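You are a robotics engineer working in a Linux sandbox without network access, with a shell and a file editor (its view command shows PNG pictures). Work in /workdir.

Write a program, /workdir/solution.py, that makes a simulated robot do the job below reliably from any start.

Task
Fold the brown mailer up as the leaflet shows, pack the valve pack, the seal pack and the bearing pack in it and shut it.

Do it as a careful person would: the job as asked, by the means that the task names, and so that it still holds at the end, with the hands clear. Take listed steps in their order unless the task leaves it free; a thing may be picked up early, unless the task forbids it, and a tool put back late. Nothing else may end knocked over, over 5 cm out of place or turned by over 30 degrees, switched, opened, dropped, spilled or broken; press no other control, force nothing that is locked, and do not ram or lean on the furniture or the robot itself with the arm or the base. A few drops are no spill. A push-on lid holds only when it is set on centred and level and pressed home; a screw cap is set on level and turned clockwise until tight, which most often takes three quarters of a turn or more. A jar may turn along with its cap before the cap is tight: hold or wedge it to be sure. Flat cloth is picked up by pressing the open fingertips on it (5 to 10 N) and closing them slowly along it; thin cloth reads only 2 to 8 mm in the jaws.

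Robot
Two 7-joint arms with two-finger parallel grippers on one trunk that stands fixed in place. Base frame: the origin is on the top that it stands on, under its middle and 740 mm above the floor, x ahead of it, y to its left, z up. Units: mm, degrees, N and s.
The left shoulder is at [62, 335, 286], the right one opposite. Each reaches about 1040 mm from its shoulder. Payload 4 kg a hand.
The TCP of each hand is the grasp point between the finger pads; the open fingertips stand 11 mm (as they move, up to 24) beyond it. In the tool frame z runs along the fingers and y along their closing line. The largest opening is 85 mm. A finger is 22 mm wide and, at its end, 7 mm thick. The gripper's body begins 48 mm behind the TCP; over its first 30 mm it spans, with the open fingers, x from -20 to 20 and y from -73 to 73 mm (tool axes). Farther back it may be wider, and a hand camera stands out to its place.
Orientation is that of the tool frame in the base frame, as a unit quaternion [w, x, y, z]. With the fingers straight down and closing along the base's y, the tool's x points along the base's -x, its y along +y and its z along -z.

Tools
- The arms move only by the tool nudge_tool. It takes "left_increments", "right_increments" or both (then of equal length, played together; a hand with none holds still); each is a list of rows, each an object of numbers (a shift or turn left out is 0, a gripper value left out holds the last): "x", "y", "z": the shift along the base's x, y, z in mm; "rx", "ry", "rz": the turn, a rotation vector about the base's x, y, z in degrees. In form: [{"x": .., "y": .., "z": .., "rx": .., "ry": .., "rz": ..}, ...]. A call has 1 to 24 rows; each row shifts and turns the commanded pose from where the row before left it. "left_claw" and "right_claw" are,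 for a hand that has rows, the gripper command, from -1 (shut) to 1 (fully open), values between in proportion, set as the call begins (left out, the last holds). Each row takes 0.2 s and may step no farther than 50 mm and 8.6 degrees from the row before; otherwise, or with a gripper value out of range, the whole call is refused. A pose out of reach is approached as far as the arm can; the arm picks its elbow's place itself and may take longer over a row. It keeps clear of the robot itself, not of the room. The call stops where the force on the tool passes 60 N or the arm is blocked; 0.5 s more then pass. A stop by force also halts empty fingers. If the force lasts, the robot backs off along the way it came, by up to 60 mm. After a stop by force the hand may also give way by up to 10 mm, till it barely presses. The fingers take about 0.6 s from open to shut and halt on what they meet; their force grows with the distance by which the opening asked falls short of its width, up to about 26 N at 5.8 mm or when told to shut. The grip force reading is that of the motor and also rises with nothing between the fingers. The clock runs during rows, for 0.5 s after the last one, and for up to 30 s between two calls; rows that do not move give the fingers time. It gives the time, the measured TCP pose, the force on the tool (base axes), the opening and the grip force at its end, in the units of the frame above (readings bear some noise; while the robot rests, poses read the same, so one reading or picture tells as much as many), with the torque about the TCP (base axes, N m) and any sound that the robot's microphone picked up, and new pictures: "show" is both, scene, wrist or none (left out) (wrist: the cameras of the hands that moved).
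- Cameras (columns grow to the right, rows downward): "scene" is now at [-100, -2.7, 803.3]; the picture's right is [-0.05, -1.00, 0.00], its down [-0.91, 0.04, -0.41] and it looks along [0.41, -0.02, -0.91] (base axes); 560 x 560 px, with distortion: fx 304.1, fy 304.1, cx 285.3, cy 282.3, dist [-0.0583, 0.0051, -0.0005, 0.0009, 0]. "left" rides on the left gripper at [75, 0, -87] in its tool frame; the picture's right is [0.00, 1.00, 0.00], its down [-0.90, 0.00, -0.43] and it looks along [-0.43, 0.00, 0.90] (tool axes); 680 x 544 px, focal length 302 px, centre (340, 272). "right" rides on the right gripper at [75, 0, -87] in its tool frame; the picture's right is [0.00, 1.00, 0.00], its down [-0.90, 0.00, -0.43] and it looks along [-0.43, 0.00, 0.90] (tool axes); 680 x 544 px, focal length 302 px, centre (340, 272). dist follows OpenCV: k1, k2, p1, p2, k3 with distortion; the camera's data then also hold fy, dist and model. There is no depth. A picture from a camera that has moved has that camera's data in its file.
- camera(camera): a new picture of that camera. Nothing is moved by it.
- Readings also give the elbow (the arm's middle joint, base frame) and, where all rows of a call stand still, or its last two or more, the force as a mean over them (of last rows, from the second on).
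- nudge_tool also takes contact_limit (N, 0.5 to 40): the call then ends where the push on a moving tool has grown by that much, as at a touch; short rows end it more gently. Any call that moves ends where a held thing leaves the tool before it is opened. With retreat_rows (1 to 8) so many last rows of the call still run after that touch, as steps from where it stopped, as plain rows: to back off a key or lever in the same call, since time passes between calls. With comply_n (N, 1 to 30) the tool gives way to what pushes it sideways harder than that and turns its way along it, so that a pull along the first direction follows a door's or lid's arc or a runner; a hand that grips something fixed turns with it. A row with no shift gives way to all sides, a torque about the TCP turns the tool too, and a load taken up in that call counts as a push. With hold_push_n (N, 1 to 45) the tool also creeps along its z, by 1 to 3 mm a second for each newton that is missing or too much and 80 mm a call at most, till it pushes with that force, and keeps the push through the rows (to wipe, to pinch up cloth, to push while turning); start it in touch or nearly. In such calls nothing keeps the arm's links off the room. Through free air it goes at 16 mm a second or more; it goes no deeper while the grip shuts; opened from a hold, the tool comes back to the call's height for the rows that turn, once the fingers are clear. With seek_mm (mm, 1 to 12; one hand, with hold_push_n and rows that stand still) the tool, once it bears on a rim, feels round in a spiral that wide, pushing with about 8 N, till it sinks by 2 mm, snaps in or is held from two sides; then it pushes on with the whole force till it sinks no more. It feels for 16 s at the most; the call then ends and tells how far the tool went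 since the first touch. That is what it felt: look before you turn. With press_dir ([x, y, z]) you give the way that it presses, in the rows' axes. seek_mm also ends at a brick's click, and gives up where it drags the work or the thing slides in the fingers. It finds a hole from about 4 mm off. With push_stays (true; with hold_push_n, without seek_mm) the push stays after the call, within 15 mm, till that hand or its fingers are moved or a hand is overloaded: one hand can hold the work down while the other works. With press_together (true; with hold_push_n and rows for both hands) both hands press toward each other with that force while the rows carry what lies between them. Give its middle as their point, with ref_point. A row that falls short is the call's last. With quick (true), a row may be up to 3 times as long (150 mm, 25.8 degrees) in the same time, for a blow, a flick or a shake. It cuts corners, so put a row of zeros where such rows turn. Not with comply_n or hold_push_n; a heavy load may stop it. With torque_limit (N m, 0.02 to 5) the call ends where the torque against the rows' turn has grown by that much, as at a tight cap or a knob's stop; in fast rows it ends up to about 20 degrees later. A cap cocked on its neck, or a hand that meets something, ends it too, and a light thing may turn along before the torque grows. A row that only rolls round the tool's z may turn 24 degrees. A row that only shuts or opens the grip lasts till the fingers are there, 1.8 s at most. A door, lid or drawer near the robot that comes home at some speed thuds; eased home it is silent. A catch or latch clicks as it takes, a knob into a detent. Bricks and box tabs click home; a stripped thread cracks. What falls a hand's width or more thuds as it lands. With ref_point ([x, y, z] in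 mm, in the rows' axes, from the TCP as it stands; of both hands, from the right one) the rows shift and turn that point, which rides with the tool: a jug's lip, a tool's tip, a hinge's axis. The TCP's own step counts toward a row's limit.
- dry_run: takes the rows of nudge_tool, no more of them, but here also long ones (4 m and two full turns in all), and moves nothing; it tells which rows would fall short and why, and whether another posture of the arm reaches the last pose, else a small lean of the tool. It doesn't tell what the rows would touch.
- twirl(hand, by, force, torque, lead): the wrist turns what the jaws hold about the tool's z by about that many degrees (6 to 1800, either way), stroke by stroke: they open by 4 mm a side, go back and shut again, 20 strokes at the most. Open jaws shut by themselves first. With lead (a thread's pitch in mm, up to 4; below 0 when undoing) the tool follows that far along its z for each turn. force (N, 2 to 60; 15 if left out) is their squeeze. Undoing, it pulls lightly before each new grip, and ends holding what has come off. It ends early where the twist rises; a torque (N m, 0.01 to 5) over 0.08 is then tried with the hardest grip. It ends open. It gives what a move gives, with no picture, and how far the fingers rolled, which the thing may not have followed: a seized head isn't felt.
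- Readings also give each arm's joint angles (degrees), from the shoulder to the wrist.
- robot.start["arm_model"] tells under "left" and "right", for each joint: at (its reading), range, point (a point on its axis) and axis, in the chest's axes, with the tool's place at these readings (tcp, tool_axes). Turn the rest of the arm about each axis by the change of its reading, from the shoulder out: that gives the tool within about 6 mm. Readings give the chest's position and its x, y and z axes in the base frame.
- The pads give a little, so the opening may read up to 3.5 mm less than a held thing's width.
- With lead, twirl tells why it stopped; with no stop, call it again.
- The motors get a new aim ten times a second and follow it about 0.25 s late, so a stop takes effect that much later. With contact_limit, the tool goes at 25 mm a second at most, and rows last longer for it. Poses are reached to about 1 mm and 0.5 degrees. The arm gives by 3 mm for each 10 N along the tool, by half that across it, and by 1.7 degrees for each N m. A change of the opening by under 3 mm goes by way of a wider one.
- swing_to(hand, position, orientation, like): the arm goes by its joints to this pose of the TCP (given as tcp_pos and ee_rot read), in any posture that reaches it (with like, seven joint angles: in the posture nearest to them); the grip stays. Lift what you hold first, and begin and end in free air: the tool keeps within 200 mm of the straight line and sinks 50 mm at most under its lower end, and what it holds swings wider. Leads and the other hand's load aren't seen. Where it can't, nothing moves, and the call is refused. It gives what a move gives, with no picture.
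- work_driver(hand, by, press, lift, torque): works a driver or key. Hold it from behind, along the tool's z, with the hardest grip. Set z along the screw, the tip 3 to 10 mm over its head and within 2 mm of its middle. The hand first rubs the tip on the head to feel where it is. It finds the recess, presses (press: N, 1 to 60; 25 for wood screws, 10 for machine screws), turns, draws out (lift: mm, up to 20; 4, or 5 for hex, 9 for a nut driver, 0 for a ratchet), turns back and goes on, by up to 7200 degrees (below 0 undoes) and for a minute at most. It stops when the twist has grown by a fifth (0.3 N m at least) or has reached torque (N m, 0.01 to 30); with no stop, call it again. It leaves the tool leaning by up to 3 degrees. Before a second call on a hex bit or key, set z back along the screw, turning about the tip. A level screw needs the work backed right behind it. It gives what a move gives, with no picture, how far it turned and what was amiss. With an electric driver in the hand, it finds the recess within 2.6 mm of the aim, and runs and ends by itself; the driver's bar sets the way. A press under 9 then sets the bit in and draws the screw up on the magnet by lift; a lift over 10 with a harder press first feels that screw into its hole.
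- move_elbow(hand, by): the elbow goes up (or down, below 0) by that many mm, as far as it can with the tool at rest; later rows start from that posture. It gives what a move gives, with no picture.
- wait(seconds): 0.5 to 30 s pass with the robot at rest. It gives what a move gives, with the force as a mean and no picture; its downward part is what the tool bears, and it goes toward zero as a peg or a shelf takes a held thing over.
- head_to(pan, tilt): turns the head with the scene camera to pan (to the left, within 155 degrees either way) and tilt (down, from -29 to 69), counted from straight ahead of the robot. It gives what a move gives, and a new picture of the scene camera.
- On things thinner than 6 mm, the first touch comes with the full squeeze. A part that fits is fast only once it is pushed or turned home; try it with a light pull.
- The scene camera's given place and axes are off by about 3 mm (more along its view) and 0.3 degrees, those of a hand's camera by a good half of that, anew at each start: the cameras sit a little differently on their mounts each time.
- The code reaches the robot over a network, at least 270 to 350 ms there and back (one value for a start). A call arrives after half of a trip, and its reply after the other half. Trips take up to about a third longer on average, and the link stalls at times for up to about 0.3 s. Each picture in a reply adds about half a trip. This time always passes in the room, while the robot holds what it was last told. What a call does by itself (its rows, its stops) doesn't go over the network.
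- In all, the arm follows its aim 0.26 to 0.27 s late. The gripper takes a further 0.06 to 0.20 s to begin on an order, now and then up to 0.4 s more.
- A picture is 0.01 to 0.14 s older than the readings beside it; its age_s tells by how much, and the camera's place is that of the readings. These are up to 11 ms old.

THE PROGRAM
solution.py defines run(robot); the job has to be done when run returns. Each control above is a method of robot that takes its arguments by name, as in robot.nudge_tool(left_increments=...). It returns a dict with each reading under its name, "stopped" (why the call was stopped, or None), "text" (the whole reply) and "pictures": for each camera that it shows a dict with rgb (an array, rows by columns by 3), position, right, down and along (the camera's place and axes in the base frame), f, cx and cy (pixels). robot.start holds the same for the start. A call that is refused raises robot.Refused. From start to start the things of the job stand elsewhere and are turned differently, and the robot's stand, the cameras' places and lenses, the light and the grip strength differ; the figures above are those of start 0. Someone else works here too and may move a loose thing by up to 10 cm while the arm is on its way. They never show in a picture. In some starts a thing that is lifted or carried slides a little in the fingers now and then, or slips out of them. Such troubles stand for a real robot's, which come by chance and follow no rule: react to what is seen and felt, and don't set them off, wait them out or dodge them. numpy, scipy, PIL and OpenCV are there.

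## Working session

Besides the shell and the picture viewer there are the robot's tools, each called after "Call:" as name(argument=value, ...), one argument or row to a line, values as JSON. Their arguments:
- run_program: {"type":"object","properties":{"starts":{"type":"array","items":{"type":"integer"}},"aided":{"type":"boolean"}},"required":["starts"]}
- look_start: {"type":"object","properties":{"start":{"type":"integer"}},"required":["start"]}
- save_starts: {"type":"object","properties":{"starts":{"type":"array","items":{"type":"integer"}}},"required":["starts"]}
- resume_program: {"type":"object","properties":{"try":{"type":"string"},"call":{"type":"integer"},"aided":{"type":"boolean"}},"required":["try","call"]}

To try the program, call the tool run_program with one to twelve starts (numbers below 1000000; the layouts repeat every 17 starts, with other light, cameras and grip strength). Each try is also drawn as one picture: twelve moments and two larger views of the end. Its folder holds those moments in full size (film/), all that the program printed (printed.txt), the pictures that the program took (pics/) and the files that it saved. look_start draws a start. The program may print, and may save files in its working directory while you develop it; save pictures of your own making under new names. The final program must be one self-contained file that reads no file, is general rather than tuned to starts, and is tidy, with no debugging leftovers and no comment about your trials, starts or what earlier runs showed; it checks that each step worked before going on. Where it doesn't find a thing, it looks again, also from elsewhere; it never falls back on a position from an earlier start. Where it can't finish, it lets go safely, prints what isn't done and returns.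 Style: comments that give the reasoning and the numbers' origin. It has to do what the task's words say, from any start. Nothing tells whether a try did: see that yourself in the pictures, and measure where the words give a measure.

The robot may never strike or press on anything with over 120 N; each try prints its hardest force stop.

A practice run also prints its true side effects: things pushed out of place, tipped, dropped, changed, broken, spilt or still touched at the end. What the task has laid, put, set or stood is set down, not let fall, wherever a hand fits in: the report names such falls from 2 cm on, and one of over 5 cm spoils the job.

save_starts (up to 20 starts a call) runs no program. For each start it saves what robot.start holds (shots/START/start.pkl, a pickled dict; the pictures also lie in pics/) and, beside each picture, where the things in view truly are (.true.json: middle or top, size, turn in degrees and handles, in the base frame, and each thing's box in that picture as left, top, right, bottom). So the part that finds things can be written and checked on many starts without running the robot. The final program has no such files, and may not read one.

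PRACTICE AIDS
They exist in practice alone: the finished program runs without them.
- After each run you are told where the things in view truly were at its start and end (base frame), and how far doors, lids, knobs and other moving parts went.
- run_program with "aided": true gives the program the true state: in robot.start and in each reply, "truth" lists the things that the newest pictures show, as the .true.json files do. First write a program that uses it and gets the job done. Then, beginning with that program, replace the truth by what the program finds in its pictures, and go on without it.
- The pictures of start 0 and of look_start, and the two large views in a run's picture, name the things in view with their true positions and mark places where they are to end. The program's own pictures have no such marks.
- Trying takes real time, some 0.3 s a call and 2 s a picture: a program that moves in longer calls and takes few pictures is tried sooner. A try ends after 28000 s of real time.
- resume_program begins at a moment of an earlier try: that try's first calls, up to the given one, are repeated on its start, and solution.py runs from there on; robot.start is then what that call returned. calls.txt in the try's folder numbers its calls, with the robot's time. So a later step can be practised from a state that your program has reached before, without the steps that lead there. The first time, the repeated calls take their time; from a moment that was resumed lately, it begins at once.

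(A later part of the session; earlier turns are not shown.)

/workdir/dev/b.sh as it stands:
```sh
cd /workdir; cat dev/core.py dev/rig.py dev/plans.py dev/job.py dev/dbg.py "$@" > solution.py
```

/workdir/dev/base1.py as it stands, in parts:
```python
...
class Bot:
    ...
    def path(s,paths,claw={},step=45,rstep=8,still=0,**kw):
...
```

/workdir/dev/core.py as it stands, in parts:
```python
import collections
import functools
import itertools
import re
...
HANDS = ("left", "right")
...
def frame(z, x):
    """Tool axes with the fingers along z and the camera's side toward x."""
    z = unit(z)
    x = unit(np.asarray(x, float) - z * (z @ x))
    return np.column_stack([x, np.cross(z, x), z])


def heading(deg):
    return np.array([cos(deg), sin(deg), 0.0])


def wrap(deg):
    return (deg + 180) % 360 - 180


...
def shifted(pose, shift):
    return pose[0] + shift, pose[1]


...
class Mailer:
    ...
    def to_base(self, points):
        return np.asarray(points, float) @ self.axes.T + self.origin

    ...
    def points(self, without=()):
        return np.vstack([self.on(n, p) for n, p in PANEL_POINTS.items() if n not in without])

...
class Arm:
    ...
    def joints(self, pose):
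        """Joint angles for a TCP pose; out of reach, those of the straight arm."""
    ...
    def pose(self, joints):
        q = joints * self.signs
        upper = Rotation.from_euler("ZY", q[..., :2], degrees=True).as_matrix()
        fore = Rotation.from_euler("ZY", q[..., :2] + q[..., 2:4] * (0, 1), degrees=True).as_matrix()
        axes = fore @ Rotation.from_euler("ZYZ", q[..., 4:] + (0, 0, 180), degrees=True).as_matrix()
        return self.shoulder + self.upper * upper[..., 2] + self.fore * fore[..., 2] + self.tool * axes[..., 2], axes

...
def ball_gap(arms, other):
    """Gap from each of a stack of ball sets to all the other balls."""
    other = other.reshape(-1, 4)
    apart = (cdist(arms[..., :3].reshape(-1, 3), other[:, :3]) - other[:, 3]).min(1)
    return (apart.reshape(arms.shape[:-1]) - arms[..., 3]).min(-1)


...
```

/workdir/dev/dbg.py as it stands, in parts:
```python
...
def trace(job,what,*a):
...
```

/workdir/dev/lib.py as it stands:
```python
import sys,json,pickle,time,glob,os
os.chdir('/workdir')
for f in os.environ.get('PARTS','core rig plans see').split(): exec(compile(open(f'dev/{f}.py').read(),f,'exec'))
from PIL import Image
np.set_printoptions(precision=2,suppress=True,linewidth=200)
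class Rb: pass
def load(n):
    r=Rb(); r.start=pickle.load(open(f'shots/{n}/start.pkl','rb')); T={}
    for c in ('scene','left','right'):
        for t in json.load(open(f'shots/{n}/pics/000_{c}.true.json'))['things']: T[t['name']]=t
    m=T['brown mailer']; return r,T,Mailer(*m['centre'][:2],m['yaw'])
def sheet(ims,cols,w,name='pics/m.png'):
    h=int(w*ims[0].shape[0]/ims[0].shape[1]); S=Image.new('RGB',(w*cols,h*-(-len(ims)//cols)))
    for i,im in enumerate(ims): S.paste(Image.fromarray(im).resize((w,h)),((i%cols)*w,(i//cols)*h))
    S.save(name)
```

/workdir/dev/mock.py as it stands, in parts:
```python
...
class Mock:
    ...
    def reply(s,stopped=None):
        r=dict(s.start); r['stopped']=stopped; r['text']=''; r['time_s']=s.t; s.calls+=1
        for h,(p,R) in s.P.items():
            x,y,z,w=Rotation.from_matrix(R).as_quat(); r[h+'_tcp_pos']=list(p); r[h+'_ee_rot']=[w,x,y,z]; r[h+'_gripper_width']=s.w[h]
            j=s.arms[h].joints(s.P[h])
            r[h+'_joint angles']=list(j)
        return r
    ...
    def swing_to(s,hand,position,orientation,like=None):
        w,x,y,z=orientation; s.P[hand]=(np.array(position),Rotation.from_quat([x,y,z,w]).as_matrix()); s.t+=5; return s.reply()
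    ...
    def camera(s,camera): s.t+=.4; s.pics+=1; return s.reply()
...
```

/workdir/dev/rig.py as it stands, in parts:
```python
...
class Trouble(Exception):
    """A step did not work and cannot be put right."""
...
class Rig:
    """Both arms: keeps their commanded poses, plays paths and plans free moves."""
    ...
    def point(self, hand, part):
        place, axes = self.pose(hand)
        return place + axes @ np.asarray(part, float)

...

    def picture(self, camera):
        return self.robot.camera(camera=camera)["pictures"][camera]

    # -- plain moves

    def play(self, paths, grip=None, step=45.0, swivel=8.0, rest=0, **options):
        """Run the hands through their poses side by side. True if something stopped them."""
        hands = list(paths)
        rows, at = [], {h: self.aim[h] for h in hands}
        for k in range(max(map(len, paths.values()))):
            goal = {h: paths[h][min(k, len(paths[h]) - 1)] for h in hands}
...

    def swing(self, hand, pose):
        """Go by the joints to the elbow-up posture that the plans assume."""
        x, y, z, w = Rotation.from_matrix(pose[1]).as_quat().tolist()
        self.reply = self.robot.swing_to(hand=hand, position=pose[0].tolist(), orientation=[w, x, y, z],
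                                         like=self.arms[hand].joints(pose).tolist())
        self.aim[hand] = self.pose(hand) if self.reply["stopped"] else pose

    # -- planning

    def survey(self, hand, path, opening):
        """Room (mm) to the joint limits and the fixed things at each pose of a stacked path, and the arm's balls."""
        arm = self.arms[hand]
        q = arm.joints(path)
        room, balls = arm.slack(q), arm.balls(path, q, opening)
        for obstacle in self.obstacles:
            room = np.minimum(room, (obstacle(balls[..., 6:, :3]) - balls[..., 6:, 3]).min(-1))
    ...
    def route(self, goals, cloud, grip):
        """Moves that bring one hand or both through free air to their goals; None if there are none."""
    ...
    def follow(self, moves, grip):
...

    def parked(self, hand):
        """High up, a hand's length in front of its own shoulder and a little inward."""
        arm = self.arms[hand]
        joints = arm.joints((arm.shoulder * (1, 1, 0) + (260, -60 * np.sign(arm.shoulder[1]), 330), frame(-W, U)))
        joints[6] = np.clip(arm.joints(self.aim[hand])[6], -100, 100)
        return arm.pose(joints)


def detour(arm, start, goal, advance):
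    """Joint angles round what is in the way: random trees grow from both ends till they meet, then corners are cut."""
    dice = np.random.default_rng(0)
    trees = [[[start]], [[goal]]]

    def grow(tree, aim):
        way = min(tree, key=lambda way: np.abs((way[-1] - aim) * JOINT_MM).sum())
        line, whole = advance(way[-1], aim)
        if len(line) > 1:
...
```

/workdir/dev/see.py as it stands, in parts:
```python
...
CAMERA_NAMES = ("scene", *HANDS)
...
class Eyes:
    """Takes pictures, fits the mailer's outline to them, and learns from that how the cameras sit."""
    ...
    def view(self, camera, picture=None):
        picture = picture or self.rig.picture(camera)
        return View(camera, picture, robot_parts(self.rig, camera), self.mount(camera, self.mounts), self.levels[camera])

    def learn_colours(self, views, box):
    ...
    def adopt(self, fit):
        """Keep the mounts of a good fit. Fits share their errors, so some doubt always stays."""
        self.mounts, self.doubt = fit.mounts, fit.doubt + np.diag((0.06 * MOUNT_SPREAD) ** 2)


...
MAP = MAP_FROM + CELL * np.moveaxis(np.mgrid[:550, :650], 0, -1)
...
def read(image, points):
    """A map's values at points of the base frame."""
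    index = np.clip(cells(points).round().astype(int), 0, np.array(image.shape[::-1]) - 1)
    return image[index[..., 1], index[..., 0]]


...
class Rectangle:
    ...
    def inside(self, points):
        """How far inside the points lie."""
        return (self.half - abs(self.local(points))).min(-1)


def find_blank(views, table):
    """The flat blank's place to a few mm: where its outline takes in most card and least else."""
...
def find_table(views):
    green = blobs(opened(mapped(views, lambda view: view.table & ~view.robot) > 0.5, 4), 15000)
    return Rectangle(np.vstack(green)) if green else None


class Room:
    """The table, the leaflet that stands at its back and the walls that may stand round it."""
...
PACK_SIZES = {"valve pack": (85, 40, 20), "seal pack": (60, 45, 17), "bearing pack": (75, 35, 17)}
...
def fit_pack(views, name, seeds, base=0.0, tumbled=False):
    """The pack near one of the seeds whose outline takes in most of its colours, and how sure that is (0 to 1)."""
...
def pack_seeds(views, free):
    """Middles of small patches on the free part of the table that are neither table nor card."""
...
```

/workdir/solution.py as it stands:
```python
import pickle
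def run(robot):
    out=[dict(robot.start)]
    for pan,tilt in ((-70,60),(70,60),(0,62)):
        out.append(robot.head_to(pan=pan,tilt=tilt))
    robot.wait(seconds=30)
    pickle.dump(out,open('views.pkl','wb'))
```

```bash
cd /workdir; cat dev/e1.py dev/t1.py dev/v4.py; cat > /tmp/a.py <<'E'
exec(open('/workdir/dev/lib.py').read())
for n in range(17):
    r,T,m=load(n); rig=Rig(r)
    print(n,[ (rig.pose(h)[0].round().astype(int).tolist(), wrap(np.array(r.start[h+'_joint angles'])-rig.arms[h].joints(rig.pose(h))).round().astype(int).tolist()) for h in HANDS], r.start.get('head pan, tilt'))
print([k for k in r.start])
E
python3 /tmp/a.py
```

```text
def hold(rig,m,h,pt,axes,N=25):
    part=(0,0,TIP); P=lambda w:m.pose((*pt,w),axes,part)
    rig.move(h,[P(9)]); rig.move(h,[P(-2)],contact_limit=3,step=4); rig.press(h,N); rep(rig,m,h,'hold')
def run(robot):
    rig=Rig(robot); m=true_mailer(robot.start)
    # drag with two open fingertips
    A=frame(-W,-V); part=(0,0,reach(85))
    rig.travel({'right':m.pose((0,0,40),A,part),'left':rig.parked('left')},m.cloud())
    rig.move('right',[m.pose((0,0,9),A,part)]); rig.move('right',[m.pose((0,0,-2),A,part)],contact_limit=3,step=4); rep(rig,m,'right','touch',part)
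    g=m.moved(335,0,90); w=m.from_base(rig.point('right',part))[2]
    rig.move('right',[rig.aim['right']]*3+[g.pose((0,0,w),A,part)],step=12,swivel=3,hold_push_n=10); rep(rig,g,'right','dragged',part)
    rig.aim['right']=rig.pose('right')
    H=frame((sin(10),-0,-cos(10)),-U)
    rig.move('right',[g.pose((0,0,40),A,part)]); m=peek(rig,g)
    E=(-PAD_X,0,TIP); A=frame(-W,-V); L=lambda v,w,u=30:m.pose((u,v,w),A,E)
    H=frame((0,0,-1),-U)
    rig.travel({'right':m.pose((0,45,40),H,(0,0,TIP)),'left':L(-136,40)},m.cloud(),{'left':0,'right':0})
    hold(rig,m,'right',(0,45),H)
    rig.move('left',[L(-135,5),L(-135,1)]); rig.move('left',[L(-124,1)],contact_limit=3,step=2); rep(rig,m,'left','edge',E)
    v0=m.from_base(rig.point('left',E))[1]; r=-66.5-v0-3
    rig.move('left',[L(v0-.5,-.5),L(v0+3,-.5),L(v0+3,-.5)]+[L(-66.5-r*cos(a),-.5+r*sin(a)-a/12) for a in (3,7,12,18,25,32,40)]+[L(-100,40),L(-85,42)]); rep(rig,m,'left','up',E)
    def F(a,r=52):
        p=m.folded({'front':a}).on('front',(30+.8*max(0,a-90),-66.5-r,0)); return m.pose(p,A,E)
    def fold(a): rig.move('left',[F(b) for b in np.linspace(90,a,4)],rest=2); rep(rig,m,'left',f'f{a}',E)
    def off(): rig.move('left',[F(95),L(-115,45)]); peek(rig,m)
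    fold(91); robot.wait(seconds=12); rig.move('left',[F(91)],rest=2); rep(rig,m,'left','relaxed',E); off()
    fold(136); off()
    fold(150); peek(rig,m); robot.wait(seconds=8); off()
    # bend back
    B=frame(-W,-V); Eb=(PAD_X,0,TIP)
    rig.move('left',[L(-115,85,80),L(-30,85,80),L(-30,45,80)])
    rig.move('left',[m.pose(m.folded({'front':a}).on('front',(80,-66.5-50,3)),B,Eb) for a in (80,60,45,30)],rest=2); rep(rig,m,'left','back',Eb)
    rig.move('left',[L(-50,85,80)]); peek(rig,m)
import time,pickle,sys
for f in ('core','rig','plans','job'): exec(open(f'dev/{f}.py').read())
class R: start=pickle.load(open('shots/12/start.pkl','rb'))
j=Job(R); b0=Mailer(0,0,0); b1=b0.folded({'front':76}); b2=b1.folded({'back':76,'lid':-20}); b3=b2.folded({(n,s):80 for n in('front ear','back ear') for s in(1,-1)})
S={}
for s in (1,-1):
    S[f'be{s}']=ear_sweeps(b2,'back ear',s),j.side_holds(s,[b2.folded({('back ear',s):150})])
    H=j.side_holds(s,[b3.folded(side_folds(s,90,135)|side_folds(-s,90,180))])
    S[f'r{s}']=rolls(b3,s),H
    S[f'o{s}']=outer_lifts(b3,s),H
S['back']=back_lifts(b1),holds([b1.folded({"back": 138, "lid": -52})], [(0, -42), (40, -42), (-40, -42), (0, -20)])
print({k:(len(a),len(b)) for k,(a,b) in S.items()})
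def rate(box):
    out={}
    for n,(P,H) in S.items():
        f=j.pairings(P,H,box); out[n]=f'{f[0][1][0]}{f[0][0]:.0f}' if f else '--'
    return out
for pose in eval(sys.argv[1]):
    t=time.time(); print(pose,*[f'{k}:{v}' for k,v in rate(Mailer(*pose)).items()],round(time.time()-t,2))
exec(open('/workdir/dev/lib.py').read())
ims=[]
for n in (0,2,3,5,8,9,13,16):
    r,T,M=load(n); rig=Rig(r); eyes=Eyes(rig)
    for name in ('seal pack','bearing pack'):
      for c in CAMERA_NAMES:
        v=eyes.view(c,r.start['pictures'][c]); q=v.project(np.array(T[name]['centre'],float)) if name in T else [0,0]
        if 30<q[0]<v.rgb.shape[1]-30 and 30<q[1]<v.rgb.shape[0]-30 and not v.robot[int(q[1]),int(q[0])]:
            k=20 if c=='scene' else 30; w=slice(int(q[1])-k,int(q[1])+k),slice(int(q[0])-k,int(q[0])+k)
            cl=np.zeros_like(v.rgb); cl[v.table]=(0,140,0); cl[v.card]=(150,80,0); cl[v.yellow]=(255,255,0); cl[likeness(v,'bearing pack')[1]]=(0,0,255); cl[v.hidden]=(255,0,255)
            ims+=[v.rgb[w].copy(),cl[w].copy()]
            if name=='seal pack':
                i=np.unravel_index(v.blue[w].argmin(),v.blue[w].shape); print(n,c,v.rgb[w][i],v.blue[w][i].round(2),v.green[w][i].round(2))
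sheet(ims,12,120)
0 [([456, 61, 276], [-12, 1, -19, -1, 8, 1, -7]), ([430, -333, 272], [-127, -57, -77, -2, -45, 25, 54])] [-2.6, 65.5]
1 [([492, 229, 240], [-32, 8, -49, -1, 24, 4, -22]), ([441, -130, 309], [-28, 5, -40, -1, 14, 1, -13])] [11.4, 68.8]
2 [([543, 17, 300], [-8, 1, -18, 0, 11, 1, -6]), ([424, -466, 322], [40, 3, 51, 1, -11, 1, 13])] [-11.1, 68.8]
3 [([418, 609, 258], [10, 0, 14, 0, -6, 0, 6]), ([376, 12, 254], [-2, 0, -3, 0, 1, 0, -1])] [43.3, 68.8]
4 [([396, 232, 324], [-59, 23, -90, -2, 29, 8, -33]), ([428, -167, 258], [-33, 6, -45, -1, 16, 2, -16])] [2.9, 66.7]
5 [([432, 454, 278], [48, 8, 67, 2, -20, 4, 23]), ([376, 18, 275], [0, 0, 0, 0, 0, 0, 0])] [48.4, 60.5]
6 [([376, -11, 240], [1, 0, 2, 0, -1, 0, 1]), ([431, -492, 270], [29, 2, 39, 1, -11, 1, 12])] [-11.4, 67.6]
7 [([496, 491, 338], [35, 6, 58, 1, -23, 4, 21]), ([375, -28, 278], [-4, 0, -6, 0, 2, 0, -2])] [12.0, 62.0]
8 [([452, 83, 292], [-18, 3, -27, -1, 11, 1, -10]), ([469, -275, 253], [-38, 9, -55, -1, 23, 4, -22])] [-0.5, 66.5]
9 [([459, 32, 245], [-12, 2, -20, -1, 10, 1, -8]), ([441, -428, 306], [42, 4, 56, 1, -14, 2, 16])] [-3.9, 64.6]
10 [([373, -50, 278], [3, 0, 5, 0, -2, 0, 2]), ([475, -584, 236], [18, 1, 28, 1, -14, 1, 12])] [-12.0, 68.8]
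11 [([543, -16, 314], [0, 0, -1, 0, 0, 0, 0]), ([456, -490, 237], [32, 4, 46, 1, -18, 3, 18])] [-42.0, 64.5]
12 [([542, -36, 310], [-4, 1, -10, -1, 7, 0, -3]), ([440, -447, 280], [45, 6, 62, 1, -18, 3, 21])] [-14.4, 68.8]
13 [([442, 609, 264], [15, 1, 24, 1, -10, 1, 9]), ([376, 8, 247], [0, 0, 1, 0, 0, 0, 0])] [34.6, 55.0]
14 [([540, -65, 317], [1, 0, 4, 0, -3, 0, 1]), ([445, -607, 285], [12, 0, 19, 0, -8, 0, 7])] [-9.4, 67.4]
15 [([443, 535, 326], [25, 1, 36, 1, -11, 1, 11]), ([375, 24, 335], [1, 0, 1, 0, -1, 0, 1])] [26.6, 68.6]
16 [([374, -34, 276], [2, 0, 3, 0, -1, 0, 1]), ([358, -555, 242], [16, 0, 20, 1, -5, 0, 6])] [-39.5, 67.4]
['stopped', 'text', 'time_s', 'left_tcp_pos', 'left_ee_rot', 'left_contact_force', 'left_torque', 'left_gripper_width', 'left_gripper_force', 'left_joint angles', 'left_elbow', 'right_tcp_pos', 'right_ee_rot', 'right_contact_force', 'right_torque', 'right_gripper_width', 'right_gripper_force', 'right_joint angles', 'right_elbow', 'chest position', 'chest axes', 'head pan, tilt', 'pictures', 'arm_model']
```

```bash
cd /workdir; python3 - <<'E'
import pickle,json,numpy as np
v=pickle.load(open('runs/046_start3/views.pkl','rb')) if __import__('os').path.exists('runs/046_start3/views.pkl') else None
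for r in v: print(r['head pan, tilt'], r['pictures']['scene']['position'], r['time_s'])
for n in range(17):
    T={}
    for c in ('scene','left','right'):
        for t in json.load(open(f'shots/{n}/pics/000_{c}.true.json'))['things']: T[t['name']]=t
    print(n,[(k[:5],[round(a) for a in t['centre'][:2]]) for k,t in T.items() if k.endswith('pack') or k=='brown mailer' or 'leaf' in k])
E
ls runs | tail -3; ls runs/046_start3; head -c 1500 runs/045_start12/printed.txt
```

```text
[43.3, 68.8] [-119.3   38.4  800. ] 0.0
[-69.9, 60.0] [-137.1  -62.5  809.4] 2.6
[69.9, 60.0] [-137.1   62.6  809.4] 5.7
[0.0, 62.1] [-95.8  -0.  807. ] 8.0
0 [('brown', [254, -21]), ('valve', [294, -363]), ('seal ', [110, -218]), ('beari', [166, 316])]
1 [('brown', [286, 82]), ('valve', [309, -263]), ('seal ', [124, -247]), ('beari', [226, 462])]
2 [('brown', [258, -68]), ('valve', [274, -342]), ('seal ', [16, -231]), ('beari', [165, 264])]
3 [('brown', [221, 333]), ('valve', [210, -64]), ('seal ', [130, 55]), ('beari', [66, 654])]
4 [('brown', [187, 92]), ('valve', [141, -209]), ('seal ', [201, -358]), ('beari', [213, 423])]
5 [('brown', [253, 398]), ('valve', [508, 626]), ('seal ', [574, 382]), ('beari', [90, 158]), ('leafl', [526, 15])]
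6 [('brown', [128, -138]), ('valve', [91, 211]), ('seal ', [377, 52]), ('beari', [250, -430]), ('leafl', [572, -74])]
7 [('brown', [198, 139]), ('valve', [143, -157]), ('seal ', [272, -175]), ('beari', [249, 392])]
8 [('brown', [278, -13]), ('valve', [287, -348]), ('seal ', [51, -211]), ('beari', [319, 338])]
9 [('brown', [157, -6]), ('valve', [289, -363]), ('seal ', [184, -382]), ('beari', [291, 244])]
10 [('brown', [185, -153]), ('valve', [43, 184]), ('seal ', [245, 156]), ('beari', [254, -447]), ('leafl', [602, -231])]
11 [('brown', [233, -239]), ('valve', [247, -588]), ('seal ', [-7, -600]), ('beari', [121, 103])]
12 [('brown', [265, -62]), ('valve', [279, -392]), ('seal ', [171, -310]), ('beari', [71, 183])]
13 [('brown', [244, 449]), ('valve', [528, 603]), ('seal ', [533, 455]), ('beari', [167, 127]), ('leafl', [591, 112])]
14 [('brown', [245, -114]), ('valve', [237, -383]), ('seal ', [339, -372]), ('beari', [117, 215])]
15 [('brown', [289, 193]), ('valve', [64, -148]), ('seal ', [316, -118]), ('beari', [224, 497])]
16 [('brown', [249, -282]), ('valve', [200, -694]), ('seal ', [29, -637]), ('beari', [257, 51])]
046_start3
046_start5
046_start6
calls.txt
film
film.png
pics
printed.txt
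solution.py
views.pkl
  [-31. -23. 152.] F [-0.6 -0.1  2.9] w 42.5   T X=318 Y=1 back=91 be+=90 bx=320 by=1 bz=12 front=91 i+=87 lid=38 o+=90 sx=171 sy=-310 sz=9 t+=93 t-=83 tuck=70 vx=320 vy=-56 vz=13 w+=87 w-=87 yaw=89
  [-30. -48. 119.] F [-0.4  1.4  1.4] w 42.1   T fe-=90 lid=60 tuck=57 w+=88 w-=88
  [-31.  -1. 231.] F [ 0.1 -0.6 -0.1] w 42.1   T lid=36 w+=87 w-=86
   T 
begin t=496 19 right lean(-0,10,+u)@[-30.  19. 191.] hold lean(20,-0,+u)@[110.  14.  61.]
  [111.  13.  63.] F [ 0.2  3.  34.4] w 66.6   T 
   T 
  [-29. -22. 148.] F [0.5 0.  0.5] w 42.1   T lid=45 w-=88
  [-30. -26. 110.] F [-2.7 -8.3  3.7] w 43.6   T X=316 bx=318 by=0 i-=96 lid=70 tuck=99 vx=317 vy=-57 w+=88 yaw=88
  side   T back=85 o-=90
  other [-3.4  0.5 32.2]   T 
  [-31. -34.  83.] F [-2.  -7.   1.4] w 43.2   T X=315 lid=85 tuck=96 yaw=87
  side   T 
  other [-4.1  1.1 32.5]   T 
  [-29. -54.  91.] F [-0.   1.1 -0.2] w 42.0   T tuck=93
  [-29. -60.  66.] F [-0.2 -0.3  2. ] w 42.0   T lid=95 tuck=84
  [-29. -59.  62.] F [-3.   3.6 12.3] w 43.0   T lid=97 tuck=82
  side   T 
  other [-4.5  0.  32. ]   T 
  [-29. -60. 111.] F [-0.5 -0.9 -0.8] w 42.1   T 
   T 
   T 
   T 
```

```bash
cd /workdir; python3 - <<'E'
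import re
s=open('dev/rig.py').read()
old=s[s.index('    def parked(self, hand):'):s.index('def detour(')]
new='''    def overhead(self, hand, bearing, far=270, height=330):
        """Pointing down beside its own shoulder, the camera outermost; the bearing counts away from the other arm."""
        shoulder = self.arms[hand].shoulder
        out = heading(bearing * np.sign(shoulder[1]))
        return shoulder * (1, 1, 0) + far * out + height * W, frame(-W, out)

    def parked(self, hand, busy=None):
        """High up and out of the way of the room and of the balls that the other arm will fill; None if it cannot be."""
        arm = self.arms[hand]
        for bearing in (-13, 20, 50, -40, 80, 120):
            joints = arm.joints(self.overhead(hand, bearing))
            joints[6] = np.clip(arm.joints(self.aim[hand])[6], -100, 100)
            room, balls = self.survey(hand, arm.pose(joints[None]), 85)
            if room[0] > 10 and (busy is None or ball_gap(balls, busy)[0] > 20):
                return arm.pose(joints)


'''
s=s.replace(old,new)
s=s.replace('''    def picture(self, camera):
        return self.robot.camera(camera=camera)["pictures"][camera]
''','''    def picture(self, camera):
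        return self.robot.camera(camera=camera)["pictures"][camera]

    def turn_head(self, pan, tilt):
        self.reply = self.robot.head_to(pan=float(pan), tilt=float(tilt))
        return self.reply["pictures"]["scene"]

    def wait(self, seconds):
        self.reply = self.robot.wait(seconds=seconds)
''')
old=s[s.index('    def swing(self, hand, pose):'):s.index('    # -- planning')]
new='''    def raise_elbow(self, hand):
        """Swing to the elbow-up posture that the plans assume, unless the arm is near it."""
        place, axes = self.pose(hand)
        joints = self.arms[hand].joints((place, axes))
        if abs(wrap(joints - self.reply[hand + "_joint angles"])).max() > 25:
            x, y, z, w = Rotation.from_matrix(axes).as_quat().tolist()
            with contextlib.suppress(self.robot.Refused):
                self.reply = self.robot.swing_to(hand=hand, position=place.tolist(), orientation=[w, x, y, z], like=joints.tolist())
                self.aim[hand] = self.pose(hand)

'''
s=s.replace(old,new)
open('dev/rig.py','w').write(s)
c=open('dev/core.py').read()
c=c.replace('import collections\n','import collections\nimport contextlib\n',1)
open('dev/core.py','w').write(c)
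E
cat > dev/scene.py <<'E'


# --------------------------------------------------------------- the scene

SURE = 0.5


class Scene:
    """What is known of the room, the mailer and the packs that lie about, and the looks that keep it true."""

    def __init__(self, rig):
        self.rig, self.eyes = rig, Eyes(rig)
        self.room, self.box, self.packs = None, None, {}

    def cloud(self):
        """Points on all that a hand could brush."""
        return np.vstack([self.box.to_base(self.box.points()), *(pack.points() for pack in self.packs.values())])

    def head_view(self, pan, tilt=60):
        return self.eyes.view("scene", self.rig.turn_head(pan, tilt))

    def head_to(self, point):
        """The head turns about an axis 160 mm behind the origin, 800 mm up."""
        x, y = point[0] + 160, point[1]
        return self.head_view(np.degrees(np.arctan2(y, x)), min(np.degrees(np.arctan2(800, np.hypot(x, y) - 60)), 68))

    def panorama(self):
        return [self.head_view(pan) for pan in (-125, -60, 125, 60, 0)]

    def survey(self):
        rig, eyes = self.rig, self.eyes
        views = [eyes.view(camera, rig.robot.start["pictures"][camera]) for camera in CAMERA_NAMES]
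        for hand in HANDS:
            rig.raise_elbow(hand)
        for _ in range(2):
            views += self.panorama()
            table = find_table([view for view in views if view.camera == "scene"])
            self.box = table and find_blank(views, table)
            if self.box:
                break
            # The arms may hide it: they go straight up, and all cameras look again.
            rig.play({hand: [shifted(rig.aim[hand], 120 * W)] for hand in HANDS})
            views += [eyes.view(hand) for hand in HANDS]
        else:
            raise Trouble("the mailer is not in sight")
        eyes.learn_colours(views, self.box)
        fit = eyes.fit(views, self.box, {}, 8)
        eyes.adopt(fit)
        self.box, self.room = fit.box, Room([view for view in views if view.camera == "scene"], table, fit.box)
        rig.obstacles.append(self.room.gap)
        self.find_packs(PACK_SIZES, itertools.chain([views], self.tour()))

    def tour(self):
        """Views from ever new places: each hand looks down all round its arm's foot, which also frees the head's view."""
        for bearing, hand in itertools.product((0, 65, -50, 130), HANDS):
            pose = self.rig.overhead(hand, bearing, 330, 270)
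            moves = self.rig.route({hand: pose}, self.cloud(), {})
            if moves:
                self.rig.follow(moves, {})
                yield [self.eyes.view(hand), self.head_to(pose[0])]

    def find_packs(self, names, looks, tumbled=False):
        """Go on looking till each of these packs has been seen well; failing that, the best sight of it counts."""
        free = (self.room.table.inside(MAP) > 0) & (self.room.to_leaflet > 10)
        sure = dict.fromkeys(names, 0)
        for name in names:
            self.packs.pop(name, None)
        for views in looks:
            seeds = pack_seeds(views, free)
            for name in [name for name in names if sure[name] < SURE]:
                pack, odds = fit_pack(views, name, seeds, tumbled=tumbled)
                self.trace("pack", name, pack, odds)
                if pack and odds > sure[name]:
                    self.packs[name], sure[name] = pack, odds
            if min(sure.values()) >= SURE:
                return
E
cat > dev/e4.py <<'E'

import pickle,time
def _tr(self,what,name,pack,odds): print(name[:4],pack and np.round(pack[:3]).tolist(),round(odds,2),end='; ')
Scene.trace=_tr
class Rec:
    def __init__(s,r): s.r=r; s.start=r.start; s.Refused=r.Refused; s.log=[('start',{},dict(r.start))]
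    def __getattr__(s,n):
        def f(**k):
            x=getattr(s.r,n)(**k); s.log.append((n,k,dict(x))); return x
        return f
def run(robot):
    robot=Rec(robot); rig=Rig(robot); sc=Scene(rig); t=time.process_time()
    try:
        sc.survey()
        T=sc.room.table
        print('\nbox',np.round([sc.box.x,sc.box.y,sc.box.yaw],1),'table',T.middle.round(),T.half.round(),round(T.yaw),'foot',round(sc.room.foot),'t',rig.reply['time_s'],'cpu',round(time.process_time()-t))
        print([wrap(np.array(rig.reply[h+'_joint angles'])-rig.arms[h].joints(rig.pose(h))).round().astype(int).tolist() for h in HANDS])
        r={k:v for k,v in rig.reply.items() if k!='pictures'}
        pickle.dump(dict(table=vars(T),room={k:v for k,v in vars(sc.room).items() if k!='table'},box=(sc.box.x,sc.box.y,sc.box.yaw),packs={n:tuple(p) for n,p in sc.packs.items()},reply=r),open('scene.pkl','wb'))
    finally: pickle.dump(robot.log,open('log.pkl','wb'))
E
cat dev/core.py dev/rig.py dev/see.py dev/scene.py dev/e4.py > solution.py
cat > /tmp/a.py <<'E'
import os; os.environ['PARTS']='core rig see scene'
exec(open('/workdir/dev/lib.py').read())
def _tr(self,what,name,pack,odds): print(name[:4],pack and np.round(pack[:3]).tolist(),round(odds,2),end='; ')
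Scene.trace=_tr
for n in (3,6):
    v=pickle.load(open(f'runs/046_start{n}/views.pkl','rb')); r=Rb(); r.start=v[0]
    rig=Rig(r); rig.raise_elbow=lambda h:None
    r.head_to=lambda pan,tilt:v[1 if pan<0 else 2 if pan>0 else 3]
    sc=Scene(rig); sc.tour=lambda:[]; t=time.time(); sc.survey(); print(vars(sc.room.table),sc.box.x,sc.box.y,sc.box.yaw,time.time()-t)
E
python3 /tmp/a.py
```

```text
valv [211.0, -65.0, 154.0] 0.74; seal [129.0, 54.0, 160.0] 0.53; bear [68.0, 653.0, 28.0] 0.71; {'middle': array([ 24.75, 313.68]), 'half': array([717.45, 400.25]), 'yaw': 90.47350808978081, 'axes': array([[-0.01, -1.  ],
       [ 1.  , -0.01]])} 221.0738363024361 332.0855796125014 111.28829664971197 9.084237337112427
valv [92.0, 211.0, 98.0] 0.8; seal [378.0, 53.0, -9.0] 0.75; bear [250.0, -428.0, 30.0] 0.7; {'middle': array([ 330., -154.]), 'half': array([702., 402.]), 'yaw': 90.0, 'axes': array([[ 0., -1.],
       [ 1.,  0.]])} 129.3461619044667 -138.4598863620158 268.20070582434045 7.821278810501099
```

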